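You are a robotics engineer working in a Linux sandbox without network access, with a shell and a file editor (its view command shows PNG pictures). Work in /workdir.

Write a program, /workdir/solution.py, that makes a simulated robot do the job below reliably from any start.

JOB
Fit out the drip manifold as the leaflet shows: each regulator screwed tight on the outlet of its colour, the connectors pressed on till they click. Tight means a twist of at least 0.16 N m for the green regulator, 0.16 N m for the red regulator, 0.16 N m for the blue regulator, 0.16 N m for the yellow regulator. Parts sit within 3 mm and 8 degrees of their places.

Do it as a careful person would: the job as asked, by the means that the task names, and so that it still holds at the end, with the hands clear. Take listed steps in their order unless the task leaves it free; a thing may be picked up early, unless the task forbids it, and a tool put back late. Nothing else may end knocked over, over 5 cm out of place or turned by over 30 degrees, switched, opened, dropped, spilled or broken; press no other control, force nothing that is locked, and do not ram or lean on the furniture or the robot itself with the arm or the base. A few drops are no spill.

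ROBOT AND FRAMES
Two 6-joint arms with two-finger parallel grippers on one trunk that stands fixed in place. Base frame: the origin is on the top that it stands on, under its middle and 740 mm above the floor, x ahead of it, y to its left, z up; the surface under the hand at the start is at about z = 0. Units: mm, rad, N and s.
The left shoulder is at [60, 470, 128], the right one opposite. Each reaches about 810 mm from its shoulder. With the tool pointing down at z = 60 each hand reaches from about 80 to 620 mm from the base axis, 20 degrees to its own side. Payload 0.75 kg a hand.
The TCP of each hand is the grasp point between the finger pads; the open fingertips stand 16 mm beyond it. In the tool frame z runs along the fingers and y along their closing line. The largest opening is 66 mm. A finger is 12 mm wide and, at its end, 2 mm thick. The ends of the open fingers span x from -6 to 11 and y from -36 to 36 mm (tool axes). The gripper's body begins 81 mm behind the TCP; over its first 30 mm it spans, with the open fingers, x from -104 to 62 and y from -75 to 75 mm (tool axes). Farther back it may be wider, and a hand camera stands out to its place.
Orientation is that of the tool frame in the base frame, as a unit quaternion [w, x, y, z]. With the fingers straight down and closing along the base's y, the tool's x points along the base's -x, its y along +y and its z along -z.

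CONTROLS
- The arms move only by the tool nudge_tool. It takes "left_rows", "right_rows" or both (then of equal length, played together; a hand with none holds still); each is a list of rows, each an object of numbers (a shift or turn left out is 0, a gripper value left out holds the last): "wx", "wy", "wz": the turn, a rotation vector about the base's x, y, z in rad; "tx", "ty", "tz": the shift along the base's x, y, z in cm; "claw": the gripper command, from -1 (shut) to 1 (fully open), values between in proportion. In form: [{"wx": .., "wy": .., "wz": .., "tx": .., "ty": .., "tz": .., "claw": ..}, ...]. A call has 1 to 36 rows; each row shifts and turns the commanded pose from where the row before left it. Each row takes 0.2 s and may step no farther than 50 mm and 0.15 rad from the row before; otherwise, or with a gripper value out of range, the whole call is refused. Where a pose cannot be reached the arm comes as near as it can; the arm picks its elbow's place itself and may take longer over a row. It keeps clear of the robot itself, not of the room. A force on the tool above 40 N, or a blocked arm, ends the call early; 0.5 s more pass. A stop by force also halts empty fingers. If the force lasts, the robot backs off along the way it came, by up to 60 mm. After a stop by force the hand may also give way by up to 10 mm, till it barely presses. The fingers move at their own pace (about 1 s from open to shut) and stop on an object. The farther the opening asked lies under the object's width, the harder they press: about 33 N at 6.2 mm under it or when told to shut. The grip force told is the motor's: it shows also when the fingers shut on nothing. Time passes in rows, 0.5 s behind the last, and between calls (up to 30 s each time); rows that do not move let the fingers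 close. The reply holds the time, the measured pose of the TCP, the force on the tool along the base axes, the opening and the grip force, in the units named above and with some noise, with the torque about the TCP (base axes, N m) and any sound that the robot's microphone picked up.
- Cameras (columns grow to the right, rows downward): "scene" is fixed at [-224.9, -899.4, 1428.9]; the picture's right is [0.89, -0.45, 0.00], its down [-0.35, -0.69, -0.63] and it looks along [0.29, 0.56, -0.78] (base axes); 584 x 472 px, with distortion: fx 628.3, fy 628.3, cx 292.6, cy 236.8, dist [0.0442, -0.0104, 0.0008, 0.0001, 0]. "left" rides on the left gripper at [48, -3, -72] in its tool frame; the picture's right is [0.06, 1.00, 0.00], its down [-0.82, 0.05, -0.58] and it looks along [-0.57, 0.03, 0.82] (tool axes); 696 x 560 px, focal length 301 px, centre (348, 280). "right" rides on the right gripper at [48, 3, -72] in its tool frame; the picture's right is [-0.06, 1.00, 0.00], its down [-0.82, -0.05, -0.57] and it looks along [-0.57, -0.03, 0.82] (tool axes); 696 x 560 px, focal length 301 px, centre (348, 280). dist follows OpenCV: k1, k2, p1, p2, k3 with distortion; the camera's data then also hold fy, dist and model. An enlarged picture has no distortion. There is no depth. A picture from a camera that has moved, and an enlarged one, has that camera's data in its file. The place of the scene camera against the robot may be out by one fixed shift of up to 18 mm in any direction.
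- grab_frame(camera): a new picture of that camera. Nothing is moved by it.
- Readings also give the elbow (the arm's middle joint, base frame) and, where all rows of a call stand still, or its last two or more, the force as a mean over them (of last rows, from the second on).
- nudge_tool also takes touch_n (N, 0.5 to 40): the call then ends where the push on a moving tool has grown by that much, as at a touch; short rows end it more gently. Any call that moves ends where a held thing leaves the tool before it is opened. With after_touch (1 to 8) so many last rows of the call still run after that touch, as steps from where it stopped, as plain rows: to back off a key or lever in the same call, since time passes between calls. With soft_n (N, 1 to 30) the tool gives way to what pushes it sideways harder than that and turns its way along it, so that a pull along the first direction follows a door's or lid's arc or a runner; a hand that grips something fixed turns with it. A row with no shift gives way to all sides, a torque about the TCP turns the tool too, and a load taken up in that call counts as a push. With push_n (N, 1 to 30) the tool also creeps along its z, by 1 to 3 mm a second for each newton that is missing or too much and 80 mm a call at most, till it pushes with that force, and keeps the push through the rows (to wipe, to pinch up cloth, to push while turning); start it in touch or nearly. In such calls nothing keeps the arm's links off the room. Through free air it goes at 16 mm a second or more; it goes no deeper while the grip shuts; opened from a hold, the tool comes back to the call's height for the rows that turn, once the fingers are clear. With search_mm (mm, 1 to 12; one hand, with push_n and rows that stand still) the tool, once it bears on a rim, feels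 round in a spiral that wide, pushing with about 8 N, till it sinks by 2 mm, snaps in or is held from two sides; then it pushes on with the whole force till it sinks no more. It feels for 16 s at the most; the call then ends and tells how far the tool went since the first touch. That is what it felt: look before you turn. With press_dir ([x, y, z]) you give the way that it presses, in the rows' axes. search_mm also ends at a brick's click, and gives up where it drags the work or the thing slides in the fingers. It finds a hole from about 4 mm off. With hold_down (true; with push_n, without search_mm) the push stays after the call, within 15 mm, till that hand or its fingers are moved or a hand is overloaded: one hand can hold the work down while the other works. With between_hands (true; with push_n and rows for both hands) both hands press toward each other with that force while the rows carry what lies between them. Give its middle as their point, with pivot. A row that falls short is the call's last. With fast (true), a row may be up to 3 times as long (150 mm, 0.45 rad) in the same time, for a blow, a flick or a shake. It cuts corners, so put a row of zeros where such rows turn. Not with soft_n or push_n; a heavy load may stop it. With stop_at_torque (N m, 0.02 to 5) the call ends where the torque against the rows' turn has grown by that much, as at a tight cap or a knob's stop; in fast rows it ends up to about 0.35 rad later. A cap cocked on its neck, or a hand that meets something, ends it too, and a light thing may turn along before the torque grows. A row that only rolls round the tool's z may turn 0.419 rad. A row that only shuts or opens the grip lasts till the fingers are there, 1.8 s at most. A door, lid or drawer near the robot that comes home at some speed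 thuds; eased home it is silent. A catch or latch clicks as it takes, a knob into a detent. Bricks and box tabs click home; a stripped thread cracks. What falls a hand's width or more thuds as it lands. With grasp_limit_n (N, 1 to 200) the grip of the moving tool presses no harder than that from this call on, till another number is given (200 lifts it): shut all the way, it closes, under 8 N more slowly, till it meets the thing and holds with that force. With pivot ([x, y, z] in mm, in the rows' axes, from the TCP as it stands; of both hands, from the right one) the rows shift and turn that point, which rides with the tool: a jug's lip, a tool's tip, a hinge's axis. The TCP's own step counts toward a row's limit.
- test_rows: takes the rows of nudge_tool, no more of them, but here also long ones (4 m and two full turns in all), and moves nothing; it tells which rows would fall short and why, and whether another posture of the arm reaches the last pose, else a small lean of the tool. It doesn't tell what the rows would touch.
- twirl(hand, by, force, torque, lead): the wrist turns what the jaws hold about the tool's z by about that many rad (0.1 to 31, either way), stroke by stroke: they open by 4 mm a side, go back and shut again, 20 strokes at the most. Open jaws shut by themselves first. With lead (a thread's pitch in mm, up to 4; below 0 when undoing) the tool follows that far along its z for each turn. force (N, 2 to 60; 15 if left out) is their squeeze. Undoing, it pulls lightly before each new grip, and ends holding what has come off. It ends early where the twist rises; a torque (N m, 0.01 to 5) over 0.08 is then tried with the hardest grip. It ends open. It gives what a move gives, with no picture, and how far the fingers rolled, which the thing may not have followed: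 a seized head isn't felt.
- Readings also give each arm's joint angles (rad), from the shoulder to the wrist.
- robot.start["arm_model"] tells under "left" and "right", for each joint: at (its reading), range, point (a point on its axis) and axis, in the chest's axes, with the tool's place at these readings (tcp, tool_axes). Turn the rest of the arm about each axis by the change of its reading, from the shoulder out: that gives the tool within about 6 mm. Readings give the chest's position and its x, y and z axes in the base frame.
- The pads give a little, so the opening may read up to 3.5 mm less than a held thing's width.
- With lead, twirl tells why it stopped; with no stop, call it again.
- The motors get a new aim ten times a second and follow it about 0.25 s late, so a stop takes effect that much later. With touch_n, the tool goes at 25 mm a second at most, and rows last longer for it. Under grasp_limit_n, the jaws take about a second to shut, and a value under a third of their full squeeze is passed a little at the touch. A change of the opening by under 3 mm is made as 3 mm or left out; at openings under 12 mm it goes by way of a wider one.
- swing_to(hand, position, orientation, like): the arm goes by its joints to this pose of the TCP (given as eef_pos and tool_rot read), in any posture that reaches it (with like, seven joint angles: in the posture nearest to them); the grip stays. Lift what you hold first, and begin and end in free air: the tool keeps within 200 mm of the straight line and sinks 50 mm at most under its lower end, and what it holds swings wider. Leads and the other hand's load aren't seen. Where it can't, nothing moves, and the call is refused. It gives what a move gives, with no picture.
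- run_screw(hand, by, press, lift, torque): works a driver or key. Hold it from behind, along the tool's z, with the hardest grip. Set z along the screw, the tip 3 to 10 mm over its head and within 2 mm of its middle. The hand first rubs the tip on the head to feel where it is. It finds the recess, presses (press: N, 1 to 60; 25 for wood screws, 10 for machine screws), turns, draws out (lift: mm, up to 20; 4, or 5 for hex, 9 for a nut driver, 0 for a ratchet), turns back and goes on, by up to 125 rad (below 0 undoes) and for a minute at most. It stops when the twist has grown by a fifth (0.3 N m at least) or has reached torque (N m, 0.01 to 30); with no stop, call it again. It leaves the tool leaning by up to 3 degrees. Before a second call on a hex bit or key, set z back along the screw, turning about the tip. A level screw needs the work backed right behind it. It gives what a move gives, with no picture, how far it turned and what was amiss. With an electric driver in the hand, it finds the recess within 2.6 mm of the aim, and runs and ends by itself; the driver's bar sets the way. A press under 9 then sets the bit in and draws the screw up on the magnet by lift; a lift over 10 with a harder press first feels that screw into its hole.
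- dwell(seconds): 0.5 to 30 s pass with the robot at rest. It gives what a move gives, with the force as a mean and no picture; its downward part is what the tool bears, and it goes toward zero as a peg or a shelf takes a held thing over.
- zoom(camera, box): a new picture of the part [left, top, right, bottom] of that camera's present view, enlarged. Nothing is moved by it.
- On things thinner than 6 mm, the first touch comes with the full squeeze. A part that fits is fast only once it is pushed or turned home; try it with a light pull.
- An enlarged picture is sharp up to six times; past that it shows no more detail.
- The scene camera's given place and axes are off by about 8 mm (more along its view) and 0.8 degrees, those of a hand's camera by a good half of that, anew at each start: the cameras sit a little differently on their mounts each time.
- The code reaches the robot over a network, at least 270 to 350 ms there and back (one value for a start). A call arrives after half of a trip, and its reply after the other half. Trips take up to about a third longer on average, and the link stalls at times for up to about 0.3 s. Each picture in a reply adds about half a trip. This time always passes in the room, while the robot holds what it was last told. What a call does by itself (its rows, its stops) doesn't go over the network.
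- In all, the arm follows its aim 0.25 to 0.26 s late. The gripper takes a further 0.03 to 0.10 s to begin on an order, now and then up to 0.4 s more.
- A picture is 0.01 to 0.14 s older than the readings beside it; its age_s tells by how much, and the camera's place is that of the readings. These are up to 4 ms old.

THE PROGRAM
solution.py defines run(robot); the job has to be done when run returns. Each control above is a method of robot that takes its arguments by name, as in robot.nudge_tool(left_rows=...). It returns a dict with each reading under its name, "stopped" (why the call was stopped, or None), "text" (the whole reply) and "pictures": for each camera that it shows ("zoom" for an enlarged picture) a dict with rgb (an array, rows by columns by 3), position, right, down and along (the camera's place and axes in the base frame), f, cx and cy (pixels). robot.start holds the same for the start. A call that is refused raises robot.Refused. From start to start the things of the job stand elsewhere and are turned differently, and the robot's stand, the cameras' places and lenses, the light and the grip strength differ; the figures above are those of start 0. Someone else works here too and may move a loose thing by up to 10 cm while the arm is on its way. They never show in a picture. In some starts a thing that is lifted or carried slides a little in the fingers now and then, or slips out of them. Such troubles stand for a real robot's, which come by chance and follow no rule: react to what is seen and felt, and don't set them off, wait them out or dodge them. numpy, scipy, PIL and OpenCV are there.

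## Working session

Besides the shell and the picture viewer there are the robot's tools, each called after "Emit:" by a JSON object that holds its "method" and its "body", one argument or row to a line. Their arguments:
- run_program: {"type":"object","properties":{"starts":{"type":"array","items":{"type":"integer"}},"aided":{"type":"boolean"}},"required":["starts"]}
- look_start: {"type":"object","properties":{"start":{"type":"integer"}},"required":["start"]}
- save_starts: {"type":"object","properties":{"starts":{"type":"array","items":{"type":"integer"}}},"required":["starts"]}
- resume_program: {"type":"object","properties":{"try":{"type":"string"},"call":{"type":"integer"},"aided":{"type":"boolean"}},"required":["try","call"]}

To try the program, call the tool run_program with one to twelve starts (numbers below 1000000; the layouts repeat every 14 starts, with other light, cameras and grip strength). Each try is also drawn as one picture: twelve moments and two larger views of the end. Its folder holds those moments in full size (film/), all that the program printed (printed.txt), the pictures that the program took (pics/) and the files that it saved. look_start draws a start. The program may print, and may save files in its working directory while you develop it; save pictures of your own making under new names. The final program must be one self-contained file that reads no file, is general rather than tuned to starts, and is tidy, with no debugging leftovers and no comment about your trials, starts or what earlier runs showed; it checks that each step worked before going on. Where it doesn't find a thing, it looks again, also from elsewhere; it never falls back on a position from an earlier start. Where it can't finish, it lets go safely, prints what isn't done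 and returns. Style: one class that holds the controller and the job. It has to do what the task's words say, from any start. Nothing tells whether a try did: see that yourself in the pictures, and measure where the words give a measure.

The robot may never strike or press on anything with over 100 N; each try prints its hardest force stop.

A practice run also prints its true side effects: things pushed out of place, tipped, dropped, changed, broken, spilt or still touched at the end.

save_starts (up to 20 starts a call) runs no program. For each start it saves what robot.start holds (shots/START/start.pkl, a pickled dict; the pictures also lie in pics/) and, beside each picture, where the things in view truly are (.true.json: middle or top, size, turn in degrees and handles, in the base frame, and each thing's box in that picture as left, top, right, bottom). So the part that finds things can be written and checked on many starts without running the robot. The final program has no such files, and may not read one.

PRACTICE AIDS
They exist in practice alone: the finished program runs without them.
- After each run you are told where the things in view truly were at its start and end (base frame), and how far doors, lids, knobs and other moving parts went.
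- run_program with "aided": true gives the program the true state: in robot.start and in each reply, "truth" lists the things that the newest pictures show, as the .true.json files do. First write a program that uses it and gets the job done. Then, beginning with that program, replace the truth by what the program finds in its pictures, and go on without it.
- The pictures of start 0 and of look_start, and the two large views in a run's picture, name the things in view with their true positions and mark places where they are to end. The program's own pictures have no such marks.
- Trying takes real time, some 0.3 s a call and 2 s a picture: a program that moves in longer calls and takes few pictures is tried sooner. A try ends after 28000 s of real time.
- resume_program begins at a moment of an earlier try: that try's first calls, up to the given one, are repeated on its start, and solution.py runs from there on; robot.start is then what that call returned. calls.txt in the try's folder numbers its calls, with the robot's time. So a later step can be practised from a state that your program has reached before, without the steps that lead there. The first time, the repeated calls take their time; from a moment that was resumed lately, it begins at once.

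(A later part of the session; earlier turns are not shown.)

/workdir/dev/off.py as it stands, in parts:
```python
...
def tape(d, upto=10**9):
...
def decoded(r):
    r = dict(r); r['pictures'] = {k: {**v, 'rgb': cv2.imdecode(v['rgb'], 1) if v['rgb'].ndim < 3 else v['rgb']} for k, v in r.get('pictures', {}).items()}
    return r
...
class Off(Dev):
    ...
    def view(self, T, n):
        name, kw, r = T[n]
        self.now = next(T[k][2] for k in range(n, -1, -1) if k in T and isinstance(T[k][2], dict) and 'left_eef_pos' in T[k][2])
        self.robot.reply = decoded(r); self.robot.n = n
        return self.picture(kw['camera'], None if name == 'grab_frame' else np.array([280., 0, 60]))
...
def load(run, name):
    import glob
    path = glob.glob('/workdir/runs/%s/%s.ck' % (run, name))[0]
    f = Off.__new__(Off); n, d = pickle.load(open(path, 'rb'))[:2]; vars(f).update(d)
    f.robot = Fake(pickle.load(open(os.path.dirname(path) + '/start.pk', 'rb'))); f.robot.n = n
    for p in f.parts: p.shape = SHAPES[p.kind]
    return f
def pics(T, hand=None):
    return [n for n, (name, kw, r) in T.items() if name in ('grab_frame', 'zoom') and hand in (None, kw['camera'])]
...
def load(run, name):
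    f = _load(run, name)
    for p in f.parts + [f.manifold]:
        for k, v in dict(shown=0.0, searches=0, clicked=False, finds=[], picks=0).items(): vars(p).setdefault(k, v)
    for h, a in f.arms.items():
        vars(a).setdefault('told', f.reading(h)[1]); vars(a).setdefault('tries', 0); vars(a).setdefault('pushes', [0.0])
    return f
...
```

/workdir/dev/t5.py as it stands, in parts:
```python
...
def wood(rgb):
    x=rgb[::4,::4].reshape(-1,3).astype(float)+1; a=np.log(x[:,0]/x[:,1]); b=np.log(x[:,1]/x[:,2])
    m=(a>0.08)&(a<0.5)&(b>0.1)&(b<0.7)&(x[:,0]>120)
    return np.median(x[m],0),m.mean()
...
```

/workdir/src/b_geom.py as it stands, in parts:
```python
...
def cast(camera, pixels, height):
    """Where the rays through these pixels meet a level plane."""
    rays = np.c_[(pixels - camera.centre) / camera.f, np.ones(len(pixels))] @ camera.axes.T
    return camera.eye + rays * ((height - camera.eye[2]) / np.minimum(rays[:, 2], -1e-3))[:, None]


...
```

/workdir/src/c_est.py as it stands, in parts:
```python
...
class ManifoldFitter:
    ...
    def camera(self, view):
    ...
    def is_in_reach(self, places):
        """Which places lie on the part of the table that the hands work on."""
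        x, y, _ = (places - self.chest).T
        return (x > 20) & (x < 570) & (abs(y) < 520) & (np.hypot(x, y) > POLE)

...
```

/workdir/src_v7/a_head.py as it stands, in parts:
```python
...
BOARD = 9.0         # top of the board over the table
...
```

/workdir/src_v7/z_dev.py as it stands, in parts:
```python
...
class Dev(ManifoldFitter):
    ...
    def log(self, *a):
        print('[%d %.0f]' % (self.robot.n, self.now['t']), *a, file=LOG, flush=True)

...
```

```bash
cd /workdir; cat src/b_geom.py
```

```text
def unit(v):
    return v / np.maximum(np.linalg.norm(v, axis=-1, keepdims=True), 1e-12)


def length(v):
    return float(np.linalg.norm(v))


def turn(rotvec):
    return cv2.Rodrigues(np.asarray(rotvec, float))[0]


def rotvec(matrix):
    return Rotation.from_matrix(matrix).as_rotvec()


def between(a, b):
    """The least rotation that takes direction a to direction b."""
    cross = np.cross(a, b)
    return turn(unit(cross) * np.arctan2(length(cross), a @ b))


def local(frame, points):
    """Points of the room in a frame's own axes."""
    return (points - frame.origin) @ frame.axes


def circle(count):
    """So many level directions, all round."""
    angles = np.arange(count) * 2 * np.pi / count
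    return np.c_[np.cos(angles), np.sin(angles), 0 * angles]


def downward(yaw):
    return turn(UP * yaw) @ POINTING_DOWN


def row(shift, spin):
    return dict(zip(("tx", "ty", "tz", "wx", "wy", "wz"), np.r_[shift / 10, spin].tolist()))


def claw(opening):
    return min(1.0, opening / 33 - 1)


def twists(point, axes):
    """Columns (v, w): shifts along the axes, then turns about them through the point."""
    return np.block([[axes, np.cross(point, axes.T).T], [np.zeros((3, 3)), axes]])


def forward(model, joints, chest):
    """Points on the joints' axes, these axes and the tool's pose, as the motors read them."""
    rot, shift, points, axes = EYE, np.zeros(3), [], []
    for j, angle in zip(JOINTS, joints):
        point, axis = rot @ model["point"][j] + shift, unit(rot @ model["axis"][j])
        step = turn(axis * (angle - model["at"][j]))
        rot, shift = step @ rot, step @ (shift - point) + point
        points.append(point + chest)
        axes.append(axis)
    return Record(points=np.array(points), axes=np.array(axes),
                  tcp=rot @ model["tcp"] + shift + chest, rot=rot @ np.array(model["tool_axes"]).T)


def lathe(profile):
    """A solid of revolution: its profile, the walls' normals and a grid of what lies inside."""
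    rows = np.array(profile, float)
    steps = np.diff(rows[:, :2], axis=0)
    radius, height = rows[:, :2].max(0)
    corners = np.c_[np.where(rows[:, 0] > 0, rows[:, 0], -3), rows[:, 1] + 2]
    grid = np.zeros((int(4 * height + 16), int(4 * radius + 8)), np.uint8)
    cv2.fillPoly(grid, [np.round(corners * 64).astype(np.int32)], 1, shift=4)
    inside = cv2.distanceTransform(grid, cv2.DIST_L2, 3) > 1.8 + 1.2 * rows[:, 2].max()
    shape = Record(rows=rows, normals=unit(np.c_[steps[:, 1], -steps[:, 0]]), inside=inside,
                   radius=radius, height=height)
    shape.samples = {step: profile_samples(shape, step) for step in STEPS}
    return shape


def profile_samples(shape, step):
    """Places on the circles and on the walls of a shape where its outline may run."""
    circles, walls = [], []
    for k in range(1, len(shape.rows) - 1):
        corner, (fillet, mark, wall) = shape.rows[k, :2], shape.rows[k, 2:]
        below, above = shape.normals[k - 1], shape.normals[k]
        if mark:
            centre = corner - fillet * (below + above) / (1 + below @ above)
            convex = below[0] * above[1] - below[1] * above[0] > 0.05
            angles = np.linspace(-np.pi, np.pi, int(2 * np.pi * corner[0] / step), endpoint=False)
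            circles += [(*centre, fillet, *below, *above, angle, mark, convex) for angle in angles]
        if wall:
            run = shape.rows[k + 1, :2] - corner
            places = np.arange(fillet + step / 2, length(run) - shape.rows[k + 1, 2], step)
            walls += [(*(corner + unit(run) * s), *above, side, wall) for s in places for side in (1, -1)]
    return np.array(circles), np.array(walls)


def outline(shape, eye, step):
    """Points and tangents of a shape's edges as seen from the eye, all in the shape's frame."""
    circles, walls = shape.samples[step]
    distance = max(np.hypot(eye[0], eye[1]), 1e-6)
    below, above, angle = circles[:, 3:5], circles[:, 5:7], circles[:, 7]
    sight = unit(np.c_[distance * np.cos(angle) - circles[:, 0], eye[2] - circles[:, 1]])
    facing = np.c_[(sight * below).sum(1), (sight * above).sum(1)]
    rim = (facing.prod(1) < 0) & (circles[:, 9] > 0)
    grazing = np.c_[sight[:, 1], -sight[:, 0]]
    grazing *= np.sign((grazing * (below + above)).sum(1, keepdims=True))
    place = circles[:, :2] + circles[:, 2:3] * np.where(rim[:, None], grazing, unit(below + above))
    shown = rim | ((circles[:, 8] > 1) & (facing.min(1) > 0.12))
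    cosine = (walls[:, 0] - walls[:, 3] * (eye[2] - walls[:, 1]) / walls[:, 2]) / distance
    sides = np.c_[walls[:, :2], walls[:, 4] * np.arccos(np.clip(cosine, -1, 1)),
                  -walls[:, 3], walls[:, 2], 0 * cosine]
    sides = sides[(abs(cosine) < 0.98) & ((walls[:, 5] < 2) | (abs(eye[2]) < 1.2 * distance))]
    rows = np.r_[np.c_[place, angle, np.tile(UP, (len(angle), 1))][shown], sides]
    angle = rows[:, 2] + np.arctan2(eye[1], eye[0])
    out = np.c_[np.cos(angle), np.sin(angle), 0 * angle]
    return (rows[:, :1] * out + rows[:, 1:2] * UP,
            rows[:, 3:4] * out + rows[:, 4:5] * UP + rows[:, 5:6] * np.cross(UP, out))


def straight_edges(edges):
    """Points and tangents along edges given as (one end, other end, number of points)."""
    points = [np.linspace(a, b, n + 2)[1:-1] for a, b, n in edges]
    tangents = [np.tile(unit(np.subtract(b, a)), (n, 1)) for a, b, n in edges]
    return np.concatenate(points), np.concatenate(tangents)


def label_edges(outlet):
    edges = []
    for x, y in LABEL_FRAMES:
        corners = outlet + LABEL + np.array([[x, y, 0], [-x, y, 0], [-x, -y, 0], [x, -y, 0]])
        edges += [(a, b, int(length(a - b) / 4)) for a, b in zip(corners, np.roll(corners, 1, 0))]
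    return straight_edges(edges)


def finger_edges(gap):
    points, tangents = straight_edges(FINGER_EDGES)
    points[:, 1] += gap / 2
    return np.r_[points, points * [1, -1, 1]], np.r_[tangents, tangents * [-1, 1, -1]]


def behind_shape(shape, points, eye):
    """Which points the shape hides from the eye, all in the shape's frame."""
    rays = unit(eye - points)
    middle, reach = UP * shape.height / 2, np.hypot(shape.radius, shape.height / 2)
    nearest = ((middle - points) * rays).sum(1)
    near = np.linalg.norm(points + nearest[:, None] * rays - middle, axis=1) < reach
    near &= nearest > -reach
    hidden = np.zeros(len(points), bool)
    if near.any():
        along = nearest[near, None] + np.arange(-reach, reach, 0.8)
        probes = points[near, None] + along[..., None] * rays[near, None]
        rows, columns = shape.inside.shape
        row = np.clip((4 * probes[..., 2] + 8).astype(int), 0, rows - 1)
        column = np.minimum((4 * np.hypot(probes[..., 0], probes[..., 1])).astype(int), columns - 1)
        hidden[near] = (shape.inside[row, column] & (along > 0.5)).any(1)
    return hidden


def behind_fingers(points, eye, gap, margin):
    """Which points the fingers hide from the eye, all in the tool's frame."""
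    hidden = np.zeros(len(points), bool)
    for side in (1, -1):
        start = points * [1, side, 1] - [0, gap / 2, 0]
        room = FINGER_LIMITS + margin - start @ FINGER_NORMALS.T
        rate = ((eye - points) * [1, side, 1]) @ FINGER_NORMALS.T + 1e-9
        enter = np.where(rate < 0, room / rate, 0).max(1)
        leave = np.where(rate > 0, room / rate, 1).min(1)
        hidden |= enter < leave
    return hidden


def behind_pipe(points, eye):
    """Which points the pipe hides from the eye, all in the manifold's frame."""
    start = points[:, ::2] - [0, PIPE_HEIGHT]
    rays = unit(eye[::2] - points[:, ::2])
    nearest = -(start * rays).sum(1)
    miss = np.linalg.norm(start + nearest[:, None] * rays, axis=1)
    return (nearest > 0) & (miss < PIPE_RADIUS) & (abs(points[:, 1]) < PIPE[1][1] + 10)


def project(camera, points):
    """The pixels of points, and their depths."""
    seen = (points - camera.eye) @ camera.axes
    depth = np.maximum(seen[..., 2], 1e-3)
    return camera.centre + camera.f * seen[..., :2] / depth[..., None], depth


def hull_pixels(camera, points):
    """The corners of the convex hull of these points in the picture, if all lie before the camera."""
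    pixels, depth = project(camera, points)
    return cv2.convexHull(np.round(pixels * (depth.min() > 5)).astype(np.int32))


def cast(camera, pixels, height):
    """Where the rays through these pixels meet a level plane."""
    rays = np.c_[(pixels - camera.centre) / camera.f, np.ones(len(pixels))] @ camera.axes.T
    return camera.eye + rays * ((height - camera.eye[2]) / np.minimum(rays[:, 2], -1e-3))[:, None]


def edge_normals(camera, points, tangents):
    """Pixels of edge points, the edges' normals, and how far a twist shifts them along these."""
    pixels, depth = project(camera, points)
    along = unit(project(camera, points + 0.05 * tangents)[0] - pixels)
    normals = np.c_[along[:, 1], -along[:, 0]]
    slant = (normals * (pixels - camera.centre)).sum(1) / camera.f
    rate = np.c_[normals, -slant] * (camera.f / depth)[:, None] @ camera.axes.T
    return pixels, normals, np.c_[rate, np.cross(points, rate)]


def sample(image, pixels):
    pixels = np.asarray(pixels, np.float32)
    return cv2.remap(image, pixels[..., 0], pixels[..., 1], cv2.INTER_LINEAR,
                     borderMode=cv2.BORDER_REPLICATE)


def opponent_colours(rgb):
    mix = np.array([[0.33, 0.33, 0.33], [0.8, -0.8, 0], [0.45, 0.45, -0.9]], np.float32)
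    return cv2.transform(cv2.GaussianBlur(rgb.astype(np.float32), (0, 0), 0.8), mix)


def nearest_edges(image, pixels, normals, radius):
    """For each pixel: how far along its normal an edge lies, and how distinct that is (0 to 1)."""
    steps = np.arange(-radius - 1, radius + 1.01, 0.5)
    line = pixels[:, None] + steps[:, None] * normals[:, None]
    aside = (normals[:, ::-1] * [-1.3, 1.3])[:, None]
    profile = (sample(image, line - aside) + sample(image, line) + sample(image, line + aside)) / 3
    rise = np.linalg.norm(profile[:, 2:] - profile[:, :-2], axis=2)
    before, here, after, steps = rise[:, :-2], rise[:, 1:-1], rise[:, 2:], steps[2:-2]
    contrast = here / (profile[:, 2:-2, 0] + 35) * ((here >= before) & (here > after))
    best = np.arange(len(pixels)), (np.sqrt(contrast) * np.exp(-0.8 * (steps / radius) ** 2)).argmax(1)
    bend = np.minimum(before[best] - 2 * here[best] + after[best], -1e-6)
    offset = steps[best[1]] + np.clip(0.25 * (before[best] - after[best]) / bend, -0.25, 0.25)
    return offset, np.clip(contrast[best] / 0.07, 0, 1) ** 2


def edge_tensor(image, scale):
    """The squares and the product of the resized picture's slopes, relative to its brightness."""
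    small = cv2.resize(image, None, fx=scale, fy=scale, interpolation=cv2.INTER_AREA)
    small = cv2.GaussianBlur(small, (0, 0), 0.8)
    dx, dy = cv2.Sobel(small, -1, 1, 0), cv2.Sobel(small, -1, 0, 1)
    norm = (8 * (small[..., 0] + 35)) ** -2
    return [cv2.transform(a * b, np.ones((1, 3))) * norm for a, b in ((dx, dx), (dx, dy), (dy, dy))]


def edge_directions(image, scale):
    """Eight maps of the picture, resized: how much of an edge there is across each direction."""
    xx, xy, yy = edge_tensor(image, scale)
    weight = 0.005 / np.maximum(xx + yy, 0.005)
    maps = np.stack([np.sqrt(weight * abs(c * c * xx + 2 * c * s * xy + s * s * yy))
                     for c, s, _ in circle(16)[:8].tolist()])
    return maps - maps.mean(0)


def busy_pixels(image, allowed, size):
    """The middles of patches of about this size with sharp edges in all directions, busiest first."""
    xx, xy, yy = edge_tensor(image, 1.0)
    weight = allowed * (xx + yy > 0.022 ** 2) / (xx + yy + 1e-9)
    xx, xy, yy = (cv2.GaussianBlur(part * weight, (0, 0), size / 3) for part in (xx, xy, yy))
    busy = (xx + yy - np.hypot(xx - yy, 2 * xy)) / 2
    peaks = (busy == cv2.dilate(busy, np.ones((int(size) | 1,) * 2))) & (busy > 0.045)
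    return np.argwhere(peaks)[np.argsort(-busy[peaks]), ::-1].astype(float)


def best_shift(maps, pixels, normals, radius):
    """The shift of an outline, within the radius, that lays it best on the edges; and its score."""
    every = slice(None, None, 1 + len(pixels) // 130)
    direction = np.round(np.arctan2(normals[every, 1], normals[every, 0]) * 8 / np.pi).astype(int) % 8
    u, v = np.round(pixels[every]).astype(int).T
    steps = np.arange(-int(radius), int(radius) + 1)
    rows = np.clip(v[:, None] + steps, 0, maps.shape[1] - 1)
    columns = np.clip(u[:, None] + steps, 0, maps.shape[2] - 1)
    score = maps[direction[:, None, None], rows[:, :, None], columns[:, None, :]].mean(0)
    score *= np.exp(-0.3 * (steps[:, None] ** 2 + steps ** 2) / radius ** 2)
    row, column = np.unravel_index(score.argmax(), score.shape)
    return np.array([steps[column], steps[row]], float), score.max()


def wood_colour(colours, last):
    """The board's colour, the warmest that is common among these; the last one if it is hardly there."""
    warm, yellow = np.log((colours[:, :2] + 1) / (colours[:, 1:] + 1)).T
    wood = (warm > np.log(last[0] / last[1]) - 0.12) & (abs(yellow - 0.42) < 0.2) & (colours[:, 0] > 120)
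    if wood.sum() < 0.06 * len(colours) + 20:
        return last
    return np.median(colours[wood & (warm > np.percentile(warm[wood], 70) - 0.08)], axis=0)


def colour_masks(rgb, wood, strictness=1.0):
    """Where the picture shows each of the colours that matter, judged against the board's."""
    logs = np.log((cv2.GaussianBlur(rgb, (0, 0), 0.8) + np.float32(8)) / (wood + 8).astype(np.float32))
    light = logs.mean(2)
    warm, yellow = (logs[..., :2] - logs[..., 1:]).transpose(2, 0, 1) / strictness
    standing_out = cv2.morphologyEx(logs[..., 2], cv2.MORPH_TOPHAT, np.ones((61, 61), np.uint8))
    return {"red": (warm > 0.3) & (yellow < 0.25),
            "green": (warm < -0.42) & (yellow > -0.05),
            "blue": (yellow < -0.55) & (warm < -0.2),
            "yellow": (yellow > 0.4) & (abs(warm) < 0.2),
            "white": (logs[..., 2] > 0.3) & (yellow < -0.16) & (standing_out > 0.3),
            "dark": (light < -0.6) & (yellow < -0.14) & (yellow > -0.55) & (warm < 0.03),
            "wood": (warm > -0.12) & (warm < 0.15) & (abs(yellow) < 0.2)}


def blobs(mask):
    """The convex hulls of a mask's patches."""
    closed = cv2.morphologyEx(mask.astype(np.uint8), cv2.MORPH_CLOSE, np.ones((3, 3), np.uint8))
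    borders = cv2.findContours(closed, cv2.RETR_EXTERNAL, cv2.CHAIN_APPROX_SIMPLE)[0]
    return [cv2.convexHull(border)[:, 0].astype(float) for border in borders if cv2.contourArea(border) > 20]


def footprint(camera, hull, height):
    """The middle and the sides of the rectangle round a blob laid on a level plane."""
    middle, sides, _ = cv2.minAreaRect(cast(camera, hull, height)[:, :2].astype(np.float32))
    return np.r_[middle, height], sides


SHAPES = {kind: lathe(profile) for kind, profile in PROFILES.items()}
```

```bash
cd /workdir; cat src/c_est.py | head -330
```

```text
class Unfinished(Exception):
    """A step could not be done."""


class Mishap(Exception):
    """A step went wrong, and may be tried again."""


class ManifoldFitter:
    def __init__(self, robot):
        self.robot = robot
        self.now = robot.start
        self.chest = np.array(robot.start["chest position"])
        self.state, self.cov = np.zeros(0), np.zeros((0, 0))
        self.arms = {hand: self.new_arm(hand) for hand in HANDS}
        self.manifold = self.new_thing("manifold")
        self.parts = [self.new_thing(kind, KINDS[kind].colour or colour)
                      for kind in KINDS for colour in COLOURS]
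        self.manifold_lost = False
        self.outlet_colours = []

    # ---- the estimate: arms, cameras and things ----

    def new_unknowns(self, spread):
        first = len(self.state)
        self.state = np.r_[self.state, np.zeros(len(spread))]
        self.cov = np.pad(self.cov, (0, len(spread)))
        self.cov[first:, first:] = np.diag(np.square(spread))
        return slice(first, len(self.state))

    def new_arm(self, hand):
        position, rot, _ = self.reading(hand)
        picture = self.now["pictures"][hand]
        lens = np.array([47.5, -2.9 * HANDS[hand], -72.0])
        return Record(slot=self.new_unknowns(ARM_SPREAD), model=self.now["arm_model"][hand],
                      lens=lens, lens_axes=rot.T @ self.picture_axes(picture),
                      lens_bias=picture["position"] - position - rot @ lens,
                      last_view=(position, rot), wood=np.array([217.0, 167.0, 111.0]), told=rot,
                      held=None, tries=0, pushes=[0.0])

    def new_thing(self, kind, colour=None):
        return Record(kind=kind, colour=colour, shape=SHAPES.get(kind), slot=self.new_unknowns([1.0] * 6),
                      axes=EYE, hand=None, known=False, outlet=None, match=0.0, shown=0.0, searches=0,
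                      finds=[], picks=0, clicked=False)

    def reading(self, hand):
        rot = Rotation.from_quat(np.roll(self.now[hand + "_tool_rot"], -1)).as_matrix()
        return np.array(self.now[hand + "_eef_pos"]), rot, np.array(self.now[hand + "_joint angles"])[JOINTS]

    def shoulder(self, hand):
        return self.chest + self.arms[hand].model["point"][1]

    def gap(self, hand):
        return self.now[hand + "_finger_gap"]

    @staticmethod
    def picture_axes(picture):
        return Rotation.from_matrix(np.c_[picture["right"], picture["down"], picture["along"]]).as_matrix()

    def bend(self, hand, chain):
        """The motion that takes the tool from where it is read to where it truly is."""
        errors = self.state[self.arms[hand].slot]
        levers = np.cross(chain.points[4] - chain.points[1:3], -UP) / 400
        levers = (levers * chain.axes[1:3]).sum(1)
        angles = errors[OFFSETS] + np.r_[0, errors[SAG] * levers, 0, 0, 0]
        rot, shift = EYE, errors[STAND] + errors[SLACK][:3]
        for point, axis, angle in zip(chain.points, chain.axes, angles):
            step = turn(axis * angle)
            rot, shift = rot @ step, shift + rot @ (point - step @ point)
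        step = turn(errors[SLACK][3:])
        tcp = rot @ chain.tcp + shift
        return step @ rot, step @ (shift - tcp) + tcp, levers

    def tool(self, hand, reading=None):
        """The tool's true pose, with its twist for each unknown."""
        arm = self.arms[hand]
        position, rot, joints = reading or self.reading(hand)
        chain = forward(arm.model, joints, self.chest)
        bend, shift, levers = self.bend(hand, chain)
        origin = bend @ position + shift
        turns = np.r_[np.cross(chain.points, chain.axes).T, chain.axes.T]
        free = twists(origin, EYE)
        rates = np.zeros((6, len(self.state)))
        rates[:, arm.slot] = np.c_[turns, turns[:, 1:3] * levers, free[:, :3], free, np.zeros((6, 6))]
        return Record(origin=origin, axes=bend @ rot, rates=rates)

    def camera(self, view):
        arm, tool = self.arms[view.hand], self.tool(view.hand, view.reading)
        mount = self.state[arm.slot][MOUNT]
        eye = tool.origin + tool.axes @ (arm.lens + mount[:3])
        rates = tool.rates.copy()
        rates[:, arm.slot][:, MOUNT] = twists(eye, tool.axes)
        return Record(eye=eye, axes=tool.axes @ turn(mount[3:]) @ arm.lens_axes, f=view.f,
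                      centre=view.centre, rates=rates, tool=tool)

    def carrier(self, thing, tool=None):
        """The frame that a thing rides on: a tool, the manifold or the room."""
        if thing.hand:
            return tool or self.tool(thing.hand)
        if thing.outlet is not None:
            return self.pose(self.manifold)
        return Record(origin=np.zeros(3), axes=EYE, rates=np.zeros((6, len(self.state))))

    def pose(self, thing, tool=None):
        """A thing's pose, with its twist for each unknown."""
        frame, values = self.carrier(thing, tool), self.state[thing.slot]
        origin = frame.origin + frame.axes @ values[:3]
        rates = frame.rates.copy()
        rates[:, thing.slot] = twists(origin, frame.axes)
        return Record(origin=origin, axes=frame.axes @ turn(values[3:]) @ thing.axes, rates=rates)

    def shift(self, thing, origin, axes):
        """Believe a thing to be at this pose, as surely as before."""
        frame = self.carrier(thing)
        self.state = self.state.copy()
        self.state[thing.slot] = np.r_[local(frame, origin), 0, 0, 0]
        thing.axes, thing.known = frame.axes.T @ axes, True

    def put(self, thing, origin, axes, spread):
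        """Believe a thing to be at this pose, within a spread in the frame that it rides on."""
        self.shift(thing, origin, axes)
        self.cov = self.cov.copy()
        self.cov[thing.slot] = self.cov[:, thing.slot] = 0
        self.doubt(thing, spread)

    def doubt(self, thing, spread):
        self.cov = self.cov.copy()
        self.cov[thing.slot, thing.slot] += np.diag(np.square(spread))

    def fade_slack(self, view):
        arm = self.arms[view.hand]
        position, rot, _ = view.reading
        keep = np.exp(-0.05 - length(position - arm.last_view[0]) / 120
                      - length(rotvec(rot @ arm.last_view[1].T)))
        arm.last_view = position, rot
        slack = np.arange(len(self.state))[arm.slot][SLACK]
        factors = np.ones(len(self.state))
        factors[slack] = keep
        self.state, self.cov = self.state * factors, self.cov * np.outer(factors, factors)
        self.cov[slack, slack] += (1 - keep ** 2) * ARM_SPREAD[SLACK] ** 2

    def correct(self, prior, terms, scales):
        """One robust Gauss-Newton step from the prior on these terms; gives the covariance."""
        step = np.zeros(len(self.state))
        for scale in scales:
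            information, pull = np.zeros_like(self.cov), np.zeros_like(step)
            for term in terms:
                residual = term.offsets - term.shifts @ (term.rates @ step)
                weighted = term.shifts.T * term.weights / (1 + (residual / scale) ** 2) ** 2
                information += term.rates.T @ (weighted @ term.shifts) @ term.rates
                pull += term.rates.T @ (weighted @ term.offsets)
            cov = np.linalg.solve(np.eye(len(step)) + self.cov @ information, self.cov)
            step = cov @ (pull + information @ (self.state - prior)) + prior - self.state
        self.state = self.state + step
        return (cov + cov.T) / 2

    def outlet(self, index):
        """The origin of an outlet."""
        manifold = self.pose(self.manifold)
        return manifold.origin + manifold.axes @ OUTLETS[index]

    def assembly(self):
        """The manifold, and the parts that have been fitted to it."""
        return [self.manifold] + [part for part in self.parts if part.outlet is not None]

    def solids(self, tool=None, hand=None):
        """The round things that stand about, or are in this hand, each with its pose."""
        solids = [Record(thing=part, shape=part.shape, **vars(self.pose(part, tool)))
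                  for part in self.parts if part.known and part.hand in (None, hand)]
        if self.manifold.known:
            solids += [Record(thing=self.manifold, shape=SHAPES["outlet"], origin=self.outlet(index),
                              axes=self.pose(self.manifold).axes) for index in range(len(OUTLETS))]
        return solids

    # ---- looking ----

    def picture(self, hand, at=None, zoom=2.0):
        """A picture of the hand's camera, enlarged round a point if one is given."""
        arm = self.arms[hand]
        if at is None:
            picture = self.robot.grab_frame(camera=hand)["pictures"][hand]
        else:
            wide = self.robot.start["pictures"][hand]
            size = np.array(wide["rgb"].shape[1::-1])
            whole = Record(hand=hand, reading=None, f=wide["f"], centre=size / 2)
            half = size / 2 / zoom
            middle = np.clip(project(self.camera(whole), at)[0], half, size - half)
            box = [int(value) for value in np.r_[middle - half, middle + half]]
            picture = self.robot.zoom(camera=hand, box=box)["pictures"]["zoom"]
        rot = self.picture_axes(picture) @ arm.lens_axes.T
        position = picture["position"] - arm.lens_bias - rot @ arm.lens
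        rgb = np.ascontiguousarray(picture["rgb"][..., :3])
        view = Record(hand=hand, reading=(position, rot, self.reading(hand)[2]), gap=self.gap(hand),
                      rgb=rgb, image=opponent_colours(rgb), f=picture["f"], maps=None, masks=None,
                      centre=np.array([picture["cx"], picture["cy"]]) - 0.5,
                      size=np.array(rgb.shape[1::-1]), scale=min(1.0, 300 / picture["f"]))
        if at is None:
            pixels = np.mgrid[:view.size[0]:4, :view.size[1]:4].reshape(2, -1).T
            columns, rows = pixels[self.is_in_reach(cast(self.camera(view), pixels, BOARD))].T
            arm.wood = wood_colour(rgb[rows, columns].astype(float), arm.wood)
        return view

    def is_in_reach(self, places):
        """Which places lie on the part of the table that the hands work on."""
        x, y, _ = (places - self.chest).T
        return (x > 20) & (x < 570) & (abs(y) < 520) & (np.hypot(x, y) > POLE)

    def maps(self, view):
        if view.maps is None:
            view.maps = edge_directions(view.image, view.scale)
        return view.maps

    def masks(self, view):
        if view.masks is None:
            view.masks = colour_masks(view.rgb, self.arms[view.hand].wood)
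        return view.masks

    def visible(self, view, camera, points, solid, solids):
        """Which of these points on a solid are in the picture, and not hidden by anything."""
        tool = camera.tool
        shown = (abs(project(camera, points)[0] - view.size / 2) < view.size / 2 - 6).all(1)
        shown &= ~behind_fingers(local(tool, points), local(tool, camera.eye), view.gap,
                                 -0.5 if solid.thing.hand else 1.2)
        if self.manifold.known:
            frame = self.pose(self.manifold)
            shown &= ~behind_pipe(local(frame, points), local(frame, camera.eye))
        for other in solids:
            if other.shown and length(other.pixel - solid.pixel) < other.span + 2 * solid.span:
                shown[shown] = ~behind_shape(other.shape, local(other, points[shown]),
                                             local(other, camera.eye))
        return shown

    def contours(self, view, things):
        """The edges of these things that the picture ought to show, in each thing's own frame."""
        camera = self.camera(view)
        tool, solids, contours = camera.tool, self.solids(camera.tool, view.hand), []
        for solid in solids:
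            middle, depth = project(camera, solid.origin + solid.axes[:, 2] * solid.shape.height / 2)
            solid.pixel, solid.span = middle, camera.f * (0.6 * solid.shape.height + 20) / depth
            solid.shown = depth > 30 and (abs(middle - view.size / 2) < view.size / 2 + 2 * solid.span).all()
            solid.step = STEPS[abs(np.array(STEPS) - 2.5 * depth / camera.f).argmin()]
        for solid in solids:
            if not solid.shown or not any(solid.thing is thing for thing in things):
                continue
            pose = self.pose(solid.thing, tool)
            points, tangents = outline(solid.shape, local(solid, camera.eye), solid.step)
            offset = local(pose, solid.origin)
            points = points + offset
            if solid.thing.hand and solid.thing.kind == "collar":
                across = tool.axes[:, 1] @ pose.axes
                squashed = np.clip(1 - view.gap / (2 * solid.shape.radius), 0, 0.3)
                points -= np.outer(points @ across, across) * squashed
            if solid.thing is self.manifold:
                points, tangents = map(np.concatenate, zip((points, tangents), label_edges(offset)))
            shown = self.visible(view, camera, pose.origin + points @ pose.axes.T, solid, solids)
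            if shown.sum() >= 20:
                contours.append(Record(thing=solid.thing, points=points[shown], tangents=tangents[shown],
                                       shown=shown.mean(), extent=shown.sum() * solid.step))
        return contours

    def finger_contour(self, view):
        camera = self.camera(view)
        points, tangents = finger_edges(view.gap)
        pixels = project(camera, camera.tool.origin + points @ camera.tool.axes.T)[0]
        shown = (abs(pixels - view.size / 2) < view.size / 2 - 6).all(1)
        return Record(thing=None, points=points[shown], tangents=tangents[shown])

    def edge_term(self, camera, contour):
        """Where a contour falls in the picture, and how the unknowns move it."""
        pose = self.pose(contour.thing, camera.tool) if contour.thing else camera.tool
        points = pose.origin + contour.points @ pose.axes.T
        pixels, normals, shifts = edge_normals(camera, points, contour.tangents @ pose.axes.T)
        per_mm = camera.f / project(camera, points.mean(0))[1]
        weight = min(1, 40 / len(points)) / (0.4 ** 2 + (0.2 * per_mm) ** 2)
        return Record(pixels=pixels, normals=normals, shifts=shifts, rates=pose.rates - camera.rates,
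                      per_mm=per_mm, weights=np.full(len(points), weight))

    def rough_term(self, view, contour):
        """Lay a contour on the edges as a whole, as far as it is uncertain."""
        term = self.edge_term(self.camera(view), contour)
        variance = ((term.shifts @ (term.rates @ self.cov @ term.rates.T)) * term.shifts).sum(1)
        radius = np.clip((3 * np.sqrt(variance.max()) + term.per_mm) * view.scale, 3, 42)
        pixels = (term.pixels + 0.5) * view.scale - 0.5
        shift, term.score = best_shift(self.maps(view), pixels, term.normals, radius)
        term.offsets = term.normals @ shift / view.scale
        term.weights = term.weights / 10
        return term

    def fit_finely(self, view, contours, prior, radii):
        """Draw each point of the contours to its nearest edge; note how well each then matches."""
        for radius in np.array(radii) / np.sqrt(view.scale):
            camera, before = self.camera(view), self.state
            terms = [self.edge_term(camera, contour) for contour in contours]
            for term in terms:
                term.offsets, term.distinct = nearest_edges(view.image, term.pixels, term.normals, radius)
                term.weights = term.weights * term.distinct
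            cov = self.correct(prior, terms, [radius, radius / 2, radius / 2.5])
        for contour, term in zip(contours, terms):
            residual = term.offsets - term.shifts @ (term.rates @ (self.state - before))
            rough = 0.27 if contour.thing and contour.thing.kind in RIBBED else 0.15
            contour.match = (term.distinct * (abs(residual) < 0.5 + rough * term.per_mm)).mean()
        return cov

    def fit(self, view, things):
        """Correct the estimate by these things' edges; a thing that doesn't match is left out."""
        prior, fingers = self.state, []
        if not self.arms[view.hand].held and view.gap > 15:
            fingers = [contour for contour in [self.finger_contour(view)] if len(contour.points) > 30]
        for thing in things:
            thing.match, thing.shown = 0.0, 0.0
        terms = [self.rough_term(view, contour) for contour in self.contours(view, things)]
        if terms:
            self.correct(prior, terms, np.array([60, 20, 10, 5]) / view.scale)
        contours = self.contours(view, things) + fingers
        if contours:
            self.fit_finely(view, contours, prior, (6, 4.5, 3.5, 3))
        good = [contour for contour in contours if contour.match > GOOD_MATCH]
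        if good:
            self.cov = self.fit_finely(view, good, prior, (3, 2.5))
        else:
            self.state = prior
        for contour in contours:
            if contour.thing:
                contour.thing.match = max(contour.thing.match, contour.match)
                contour.thing.shown = max(contour.thing.shown, contour.shown)
        return contours

    def fit_from(self, view, part, poses, spread, favour):
        """Fit a part from where it is believed to be, and from the likeliest of these other poses,
        which have to match better by the favour.  The fit that explains most of the picture is kept;
```

```bash
cd /workdir; cat src/c_est.py | tail -n +331
```

```text
        tells whether it is to be trusted."""
        before = self.state, self.cov
        results = [(0.0, 0.0, *before, part.axes)]

        def attempt(bonus):
            extent = sum(contour.extent for contour in self.fit(view, [part]) if contour.thing)
            if part.match + bonus / 2 > GOOD_MATCH:
                results.append((extent * (part.match + bonus - CHANCE_MATCH), part.match,
                                self.state, self.cov, part.axes))
            return part.match + bonus > CLEAR_MATCH

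        def promise(pose):
            self.state, self.cov = before
            self.put(part, *pose, spread)
            return sum(self.rough_term(view, contour).score for contour in self.contours(view, [part]))

        if not (part.known and attempt(favour)):
            for pose in sorted(poses, key=promise, reverse=True)[:4]:
                promise(pose)
                if attempt(0):
                    break
        _, part.match, self.state, self.cov, part.axes = max(results, key=lambda result: result[0])
        part.known = True
        return part.match > GOOD_MATCH

    def track(self, view, but=None):
        """Fit the known things; the manifold stands loose, so where it doesn't match it may have slid.

        A strainer in its outlet is left out: it shows too little there.
        """
        self.fade_slack(view)
        things = [self.manifold] + [part for part in self.parts if part is not but
                                    and not (part.kind == "strainer" and part.outlet is not None)]
        before = self.state, self.cov
        for slide, needed in ((0, FOUND_MATCH), (3, SURE_MATCH), (9, SURE_MATCH), (0, 0)):
            self.state, self.cov = before
            self.doubt(self.manifold, [slide, slide, 0, 0, 0, slide / 200])
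            contours = [contour for contour in self.fit(view, things)
                        if any(contour.thing is thing for thing in self.assembly())]
            extents = [contour.extent for contour in contours]
            if sum(extents) < 80:
                return
            match = np.average([contour.match for contour in contours], weights=extents)
            if match >= needed:
                self.manifold_lost = match < GOOD_MATCH
                return

    def close_up(self, hand, part):
        """An enlarged picture of a part, with everything else fitted."""
        view = self.picture(hand, self.middle(part, 0.25 if part.hand else 0.5))
        self.track(view, but=part)
        return view

    def inspect(self, hand, part, poses=(), spread=None, favour=0.2):
        """Fit a part in a close-up; tells whether it was made out."""
        return self.fit_from(self.close_up(hand, part), part, poses, spread, favour)

    def is_evident(self, view, part):
        """Whether the edges round the manifold are explained clearly better with a part than without."""
        things, before, scores = self.assembly() + [part], (self.state, self.cov), []
        for known in (False, True):
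            part.known = known
            scores.append(sum(contour.extent * (contour.match - FOUND_MATCH)
                              for contour in self.fit(view, things) if contour.thing))
            self.state, self.cov = before
        return scores[1] - scores[0] > part.shape.radius ** 2 / 5

    def shows_cap(self, view, strainer):
        """Whether a strainer's cap is light in the picture; an empty outlet's bore is dark."""
        ring = self.middle(strainer, 1) + 4 * circle(24) @ self.pose(strainer).axes.T
        blue = sample(view.rgb, project(self.camera(view), ring[None])[0])[..., 2]
        return np.median(blue) > 0.6 * self.arms[view.hand].wood[2]

    def calibrate_mount(self, view):
        """Find the camera's place on the hand from the fingers, the darkest things that it sees."""
        arm, contour, prior = self.arms[view.hand], self.finger_contour(view), self.state
        camera, light = self.camera(view), np.log(view.image[..., 0] + 20)
        points = camera.tool.origin + contour.points @ camera.tool.axes.T
        inward = 4 * self.edge_term(camera, contour).normals
        shifts = 1.5 * np.mgrid[-12:13, -12:13, -14:15].reshape(3, -1).T
        pixels = project(camera, points - (shifts @ camera.tool.axes.T)[:, None])[0]
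        contrast = np.clip(sample(light, pixels - inward) - sample(light, pixels + inward), -0.7, 0.7)
        self.state = prior.copy()
        self.state[arm.slot][MOUNT][:3] += shifts[contrast.mean(1).argmax()]
        cov = self.fit_finely(view, [contour], prior, (8, 6, 4, 3))
        found = contour.match > 0.7
        self.state, self.cov = (self.state, cov) if found else (prior, self.cov)
        return found

    def find_patches(self, view, height, short, long):
        """The colours and middles of level patches with sides in these ranges, in harsh light or dull."""
        camera, found = self.camera(view), []
        for strictness in (1.0, 1.5, 0.75):
            masks = colour_masks(view.rgb, self.arms[view.hand].wood, strictness)
            for colour in COLOURS:
                for hull in blobs(masks[colour]):
                    middle, sides = footprint(camera, hull, height)
                    fits = short[0] < min(sides) < short[1] and long[0] < max(sides) < long[1]
                    if fits and not any(other == colour and length(place - middle) < 15 for other, place in found):
                        found.append((colour, middle))
        return found

    def find_labels(self, view):
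        """Rows of the four coloured labels, each with the manifold's pose that it suggests."""
        found = self.find_patches(view, BOARD + OUTLETS[0, 2] + LABEL[2], (12, 29), (48, 74))
        for (_, first), (_, last) in permutations(found, 2):
            places = np.linspace(first, last, 4)
            nearest = [min(found, key=lambda label: length(label[1] - place)) for place in places]
            colours, middles = zip(*nearest)
            in_line = 195 < length(first - last) < 285 and abs(middles - places).max() < 13
            if in_line and len(set(colours)) == 4:
                along = unit(first - last)
                axes = np.c_[np.cross(along, UP), along, UP]
                origin = np.r_[(np.mean(middles, axis=0) - axes @ LABEL)[:2], BOARD]
                yield Record(colours=colours, middles=middles, origin=origin, axes=axes)

    def find_marks(self, view):
        """The manifold's labels and coloured rings in the picture; the rings tell which way it faces."""
        camera, rings = self.camera(view), self.find_patches(view, BOARD + OUTLETS[0, 2] + 6, (15, 52), (27, 52))
        for labels in self.find_labels(view):
            marks = []
            for colour, label, outlet in zip(labels.colours, labels.middles, OUTLETS):
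                marks.append((outlet + LABEL, label))
                marks += [(outlet + 6 * UP, middle) for ring, middle in rings
                          if ring == colour and length((middle - label + labels.axes @ LABEL)[:2]) < 25]
            if len(marks) >= 6:
                points, places = np.repeat(marks, 2, axis=0).transpose(1, 0, 2)
                return Record(view=view, thing=self.manifold, pixels=project(camera, places)[0],
                              points=points, tangents=np.tile(EYE[:2], (len(marks), 1)), **vars(labels))
        return None

    def fit_marks(self, sightings):
        """Place the manifold and correct both arms by all sightings of its marks at once."""
        self.put(self.manifold, sightings[0].origin, sightings[0].axes, [60, 60, 0.01, 1e-4, 1e-4, 0.5])
        self.outlet_colours = sightings[0].colours
        prior = self.state
        for scale in (200, 100, 50, 20, 10, 10):
            terms = [self.edge_term(self.camera(marks.view), marks) for marks in sightings]
            for term, marks in zip(terms, sightings):
                term.offsets = ((marks.pixels - term.pixels) * term.normals).sum(1)
                term.weights[:] = (3 * term.per_mm) ** -2
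            cov = self.correct(prior, terms, [2 * scale, scale])
        self.cov = cov

    def unexplained(self, view):
        """Where the picture shows neither the fingers nor any known thing."""
        camera = self.camera(view)
        tool, free = camera.tool, np.zeros(view.size[::-1], np.float32)
        free[3:int(0.62 * view.size[1]), 3:-3] = 1
        hulls = [self.silhouette(camera, solid, solid.shape.rows, 2.5)
                 for solid in self.solids(tool, view.hand)]
        frame = self.pose(self.manifold)
        labels = [(outlet + LABEL - [11, 32, 0], outlet + LABEL + [11, 32, 1]) for outlet in OUTLETS]
        for low, high in [PIPE] + CLAMPS + labels:
            box = np.array(np.meshgrid(*zip(low, high))).reshape(3, -1).T
            hulls.append(hull_pixels(camera, frame.origin + box @ frame.axes.T))
        for side in (1, -1):
            corners = (FINGER_CORNERS + [0, view.gap / 2, 0]) * [1, side, 1]
            hulls.append(hull_pixels(camera, tool.origin + corners @ tool.axes.T))
        for hull in hulls:
            cv2.fillConvexPoly(free, hull, 0)
        return free

    def ground(self, view, place, radius):
        """The height of what a thing stands on, and how doubtful that is."""
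        x, y, _ = local(self.pose(self.manifold), place)
        if PLATE[0][0] < x < PLATE[1][0] and PLATE[0][1] < y < PLATE[1][1]:
            return BOARD + PLATE[1][2], 4.0
        ring = np.r_[place[:2], BOARD / 2] + radius * circle(24)
        wood = sample(self.masks(view)["wood"].astype(np.float32), project(self.camera(view), ring[None])[0])
        return (BOARD if wood.mean() > 0.3 else 0.0), (0.1 if abs(wood.mean() - 0.45) > 0.35 else 3.0)

    def missing(self):
        return [part for part in self.parts if not part.known]

    def silhouette(self, camera, solid, rows, margin=0.0):
        """The pixels round a body of these (radius, height) rows at a solid's pose."""
        rings = [circle(12) * (radius + margin) + UP * z for radius, z in rows[:, :2]]
        return hull_pixels(camera, solid.origin + np.concatenate(rings) @ solid.axes.T)

    def colour_of(self, view, regulator):
        """The colour that a regulator shows most of, its nipple with the red ring aside."""
        camera, pose, rows = self.camera(view), self.pose(regulator), regulator.shape.rows
        body = np.zeros(view.size[::-1], np.uint8)
        cv2.fillConvexPoly(body, self.silhouette(camera, pose, rows[rows[:, 0] > 10]), 1)
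        cv2.fillConvexPoly(body, self.silhouette(camera, pose, rows[rows[:, 1] > 55], 2), 0)
        return max(COLOURS, key=lambda colour: self.masks(view)[colour][body > 0].sum())

    def note_find(self, part):
        """Note where a part seems to be; tells whether it hasn't twice been sought there in vain."""
        part.finds.append(self.middle(part))
        return sum(length(place - part.finds[-1]) < 8 for place in part.finds) < 3

    def reversed_pose(self, part):
        return self.middle(part, 1), self.pose(part).axes @ POINTING_DOWN

    def rival_poses(self, part):
        """A part's pose and, where it lies and its ends differ, that pose end for end."""
        pose = self.pose(part)
        doubtful = not self.stands(part) and part.kind not in REVERSIBLE
        return [(pose.origin, pose.axes)] + [self.reversed_pose(part)] * doubtful

    def try_patch(self, view, part, pixel, free):
        """See whether a patch is this part, standing, lying or propped up, and make sure in a close-up."""
        camera, before = self.camera(view), (self.state, self.cov)
        height, radius = part.shape.height, part.shape.radius
        floor, doubt = self.ground(view, cast(camera, pixel[None], BOARD + radius)[0], radius + 14)
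        centre = cast(camera, pixel[None], floor + radius)[0]
        ways = [np.cos(slope) * way + np.sin(slope) * UP
                for slope, count in ((0, 16), (0.4, 12), (-0.4, 12), (1.2, 5)) for way in circle(count)]
        poses = [(centre - 0.6 * height * way, between(UP, way)) for way in ways]

        def fits(picture, pixel):
            self.state, self.cov = before
            foot = cast(camera, pixel[None], floor + 0.6 * height)[0] - 0.6 * height * UP
            self.put(part, foot, EYE, [7, 7, doubt, 0.001, 0.001, 0.001])
            self.fit_from(picture, part, poses, [7, 7, 4, 0.15, 0.15, 0.2], 0.2)
            pose, ends = self.pose(part), np.array([self.middle(part, 0), self.middle(part, 1)])
            poses.extend(self.rival_poses(part))
            lowest = ends[:, 2].min() - radius * length(pose.axes[:2, 2])
            clear = sample(free, project(self.camera(view), np.linspace(*ends, 9))[0][None]).mean()
            return (part.match > FOUND_MATCH and clear > 0.6 and -12 < lowest < floor + 12
                    and ends[:, 0].mean() < self.pose(self.manifold).origin[0] + BEYOND - 25
                    and (part.kind != "regulator" or self.colour_of(view, part) == part.colour))

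        found = fits(view, pixel)
        if found:
            middle = self.middle(part, 0.6)
            found = fits(self.picture(view.hand, middle, 3.0), project(self.camera(view), middle)[0])
        if not (found and self.note_find(part)):
            self.state, self.cov = before
            part.known = False

    def find_parts(self, view):
        """Try the picture's unexplained patches for the missing parts whose colours they show."""
        camera, free = self.camera(view), self.unexplained(view)
        per_mm = camera.f / camera.eye[2]
        for pixel in busy_pixels(view.image, free, 27 * per_mm)[:20]:
            if not self.is_in_reach(cast(camera, pixel[None], BOARD)[0]):
                continue
            window = pixel + per_mm * np.mgrid[-20:21, -20:21].T
            shown = {colour: sample(mask * free, window).sum() for colour, mask in self.masks(view).items()}
            sorts = {(part.kind, part.colour): part for part in self.missing()}
            for part in sorted(sorts.values(), key=lambda part: (-part.shape.radius, -shown[part.colour])):
                if shown[part.colour] > 25 and sample(free, pixel[None, None]):
                    self.try_patch(view, part, pixel, free)
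                    if part.known:
                        free = self.unexplained(view)

    def middle(self, part, share=0.5):
        pose = self.pose(part)
        return pose.origin + pose.axes[:, 2] * share * part.shape.height

    def take_stock(self, view):
        """Fit all that the picture shows, forget loose parts that are gone, and look for the missing."""
        self.track(view)
        for part in self.parts:
            if part.outlet is None and not part.hand and part.shown > 0.4 and part.match < 0.25:
                part.known &= project(self.camera(view), self.middle(part))[0][1] > 0.62 * view.size[1]
        if self.missing():
            self.find_parts(view)
```

```bash
cd /workdir; cat dev/t25.py; cat > dev/t27.py <<'EOF'
"""Wood estimators against the true board colour, under synthetic casts."""
exec(open('/workdir/dev/off.py').read())
import glob, collections
runs = sorted(glob.glob('/workdir/runs/023_*') + glob.glob('/workdir/runs/016_*') + glob.glob('/workdir/runs/015_*'))
data = []
for run in runs:
    T = tape(run, 30); f = Off(decoded(T[0][2])); per = {}
    for n in pics(T):
        if T[n][0] != 'grab_frame': break
        h = T[n][1]['camera']
        if len(per.setdefault(h, [])) >= 3: continue
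        v = f.view(T, n)
        pixels = np.mgrid[:v.size[0]:4, :v.size[1]:4].reshape(2, -1).T
        places = cast(f.camera(v), pixels, BOARD)
        ok = f.is_in_reach(places)
        c = v.rgb[pixels[ok, 1], pixels[ok, 0]].astype(float)
        per[h].append((c, places[ok]))
    data.append((run, per))
pickle.dump(data, open('/tmp/wood.pkl', 'wb'))
EOF
python3 dev/t27.py; ls -la /tmp/wood.pkl
```

```text
"""Board and table colours in the first pictures of all starts."""
exec(open('/workdir/dev/off.py').read())
import glob
def starts():
    seen = {}
    for g in sorted(glob.glob('/workdir/shots/*/start.pkl')): seen[int(g.split('/')[-2])] = g
    for g in sorted(glob.glob('/workdir/runs/*/start.pk')): seen.setdefault(int(g.split('/')[-2].split('start')[-1]), g)
    for s, g in sorted(seen.items()):
        st = pickle.load(open(g, 'rb'))
        yield s, decoded(st)
def true_wood(p):
    cam = Record(eye=np.array(p['position']), axes=np.c_[p['right'], p['down'], p['along']], f=p['f'], centre=np.array([p['cx'], p['cy']]))
    pts = np.array([(x, y, 9.) for x in np.arange(345, 450, 5) for y in np.arange(-160, 160, 5)])
    px = project(cam, pts)[0]; ok = (px > 5).all(1) & (px[:, 0] < 690) & (px[:, 1] < 215)
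    c = sample(p['rgb'][..., :3].astype(np.float32), px[ok][None])[0]
    return np.median(c, 0)
if __name__ == '__main__':
    rows = []
    for s, st in starts():
        for h in HANDS:
            p = st['pictures'][h]; t = true_wood(p); w = wood_colour(p['rgb'][..., :3])
            rows.append((s, HANDS[h], *t, *np.log(t[:2] / t[1:]), *(np.log(w[:2] / w[1:]) if w is not None else (0, 0))))
    a = np.array(rows); print(len(a)); print(a[np.argsort(a[:, 5])][[0,1,2,3,4,5,-8,-7,-6,-5,-4,-3,-2,-1]]); print(a[np.argsort(a[:, 6])][[0,1,2,3,4,5,-6,-5,-4,-3,-2,-1]])
    print(a[np.argsort(a[:, 3])][[0,1,2,3,4,5,-8,-7,-6,-5,-4,-3,-2,-1]]); print(a.mean(0), a.std(0))
-rw-r--r-- 1 agent agent 108531697 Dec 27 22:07 /tmp/wood.pkl
```

```bash
cd /workdir; cat > dev/t28.py <<'EOF'
import pickle, numpy as np
np.set_printoptions(precision=3, suppress=True, linewidth=160)
data = pickle.load(open('/tmp/wood.pkl', 'rb'))
casts = dict(none=(1, 1, 1), warm=(1.1, 1, 0.9), cool=(0.9, 1, 1.12), bright=(1.2, 1.2, 1.2), dim=(0.7, 0.7, 0.7), green=(0.94, 1.06, 0.94), pink=(1.06, 0.94, 1.06), hot=(1.3, 1.15, 1.0))
def chroma(c): return np.log((c[..., :2] + 1) / (c[..., 1:] + 1))
def old(colours, last):
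    warm, yellow = chroma(colours).T
    wood = (abs(warm - 0.28) < 0.2) & (abs(yellow - 0.38) < 0.28) & (colours[:, 0] > 120)
    return np.median(colours[wood], axis=0) if wood.mean() > 0.06 else last
def new(colours, last):
    warm, yellow = chroma(colours).T
    wood = (warm > np.log(last[0] / last[1]) - 0.12) & (abs(yellow - 0.42) < 0.2) & (colours[:, 0] > 120)
    if wood.sum() < 0.06 * len(colours) + 20: return last
    return np.median(colours[wood & (warm > np.percentile(warm[wood], 70) - 0.08)], axis=0)
def make(lo, pc, w, floor=100):
    def est(colours, last):
        warm, yellow = chroma(colours).T
        s = warm + yellow
        wood = (s > lo) & (s < 1.15) & (abs(warm - 0.22) < 0.26) & (abs(yellow - 0.4) < 0.3) & (colours[:, 0] > floor)
        if wood.sum() < 0.06 * len(colours) + 20: return last
        return np.median(colours[wood & (s > np.percentile(s[wood], pc) - w)], axis=0)
    return est
def rel(drop, pc, w, floor=100):
    def est(colours, last):
        warm, yellow = chroma(colours).T
        s = warm + yellow
        wood = (s > np.log(last[0] / last[2]) - drop) & (s < 1.15) & (abs(warm - 0.22) < 0.26) & (abs(yellow - 0.4) < 0.3) & (colours[:, 0] > floor)
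        if wood.sum() < 0.06 * len(colours) + 20: return last
        return np.median(colours[wood & (s > np.percentile(s[wood], pc) - w)], axis=0)
    return est
ests = dict(old=old, new=new, a=make(.25, 70, .12), b=make(.3, 80, .15), c=make(.25, 85, .15), d=rel(.35, 80, .15), e=rel(.35, 70, .1))
if __name__ == '__main__':
  for name, est in ests.items():
    line = []
    for cn, gain in casts.items():
        errs = []
        for run, per in data:
            for h, views in per.items():
                last = np.array([217., 167, 111])
                for c, p in views:
                    c = np.clip(c * gain, 0, 255).round()
                    last = est(c, last)
                    b = (p[:, 0] > 345) & (p[:, 0] < 450) & (abs(p[:, 1]) < 160)
                    if b.sum() > 100:
                        errs.append(abs(chroma(last) - chroma(np.median(c[b], 0))).max())
        errs = np.array(errs); line.append('%s %.3f/%.3f/%.2f' % (cn, errs.mean(), np.percentile(errs, 95), errs.max()))
    print(name.ljust(4), ' '.join(line))
EOF
python3 dev/t28.py
```

```text
old  none 0.042/0.129/0.24 warm 0.144/0.207/0.29 cool 0.035/0.078/0.25 bright 0.076/0.180/0.33 dim 0.047/0.151/0.23 green 0.036/0.080/0.26 pink 0.064/0.199/0.29 hot 0.138/0.198/0.31
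new  none 0.037/0.081/0.26 warm 0.055/0.176/0.40 cool 0.063/0.180/0.25 bright 0.104/0.322/0.44 dim 0.041/0.080/0.25 green 0.090/0.232/0.27 pink 0.041/0.126/0.26 hot 0.197/0.418/0.56
a    none 0.033/0.083/0.26 warm 0.041/0.105/0.26 cool 0.032/0.089/0.27 bright 0.072/0.165/0.31 dim 0.036/0.083/0.26 green 0.034/0.091/0.27 pink 0.040/0.124/0.25 hot 0.070/0.125/0.25
b    none 0.033/0.083/0.27 warm 0.042/0.108/0.26 cool 0.032/0.089/0.25 bright 0.077/0.185/0.33 dim 0.036/0.086/0.27 green 0.035/0.091/0.27 pink 0.039/0.108/0.26 hot 0.075/0.147/0.26
c    none 0.033/0.083/0.27 warm 0.043/0.121/0.26 cool 0.032/0.088/0.26 bright 0.079/0.193/0.34 dim 0.035/0.083/0.26 green 0.034/0.085/0.27 pink 0.038/0.111/0.26 hot 0.084/0.152/0.27
d    none 0.033/0.083/0.26 warm 0.045/0.118/0.26 cool 0.032/0.081/0.27 bright 0.078/0.198/0.34 dim 0.036/0.086/0.27 green 0.035/0.091/0.27 pink 0.039/0.108/0.26 hot 0.092/0.181/0.40
e    none 0.032/0.085/0.26 warm 0.045/0.125/0.26 cool 0.030/0.085/0.26 bright 0.080/0.192/0.33 dim 0.034/0.095/0.25 green 0.033/0.092/0.26 pink 0.040/0.132/0.26 hot 0.089/0.176/0.24
```

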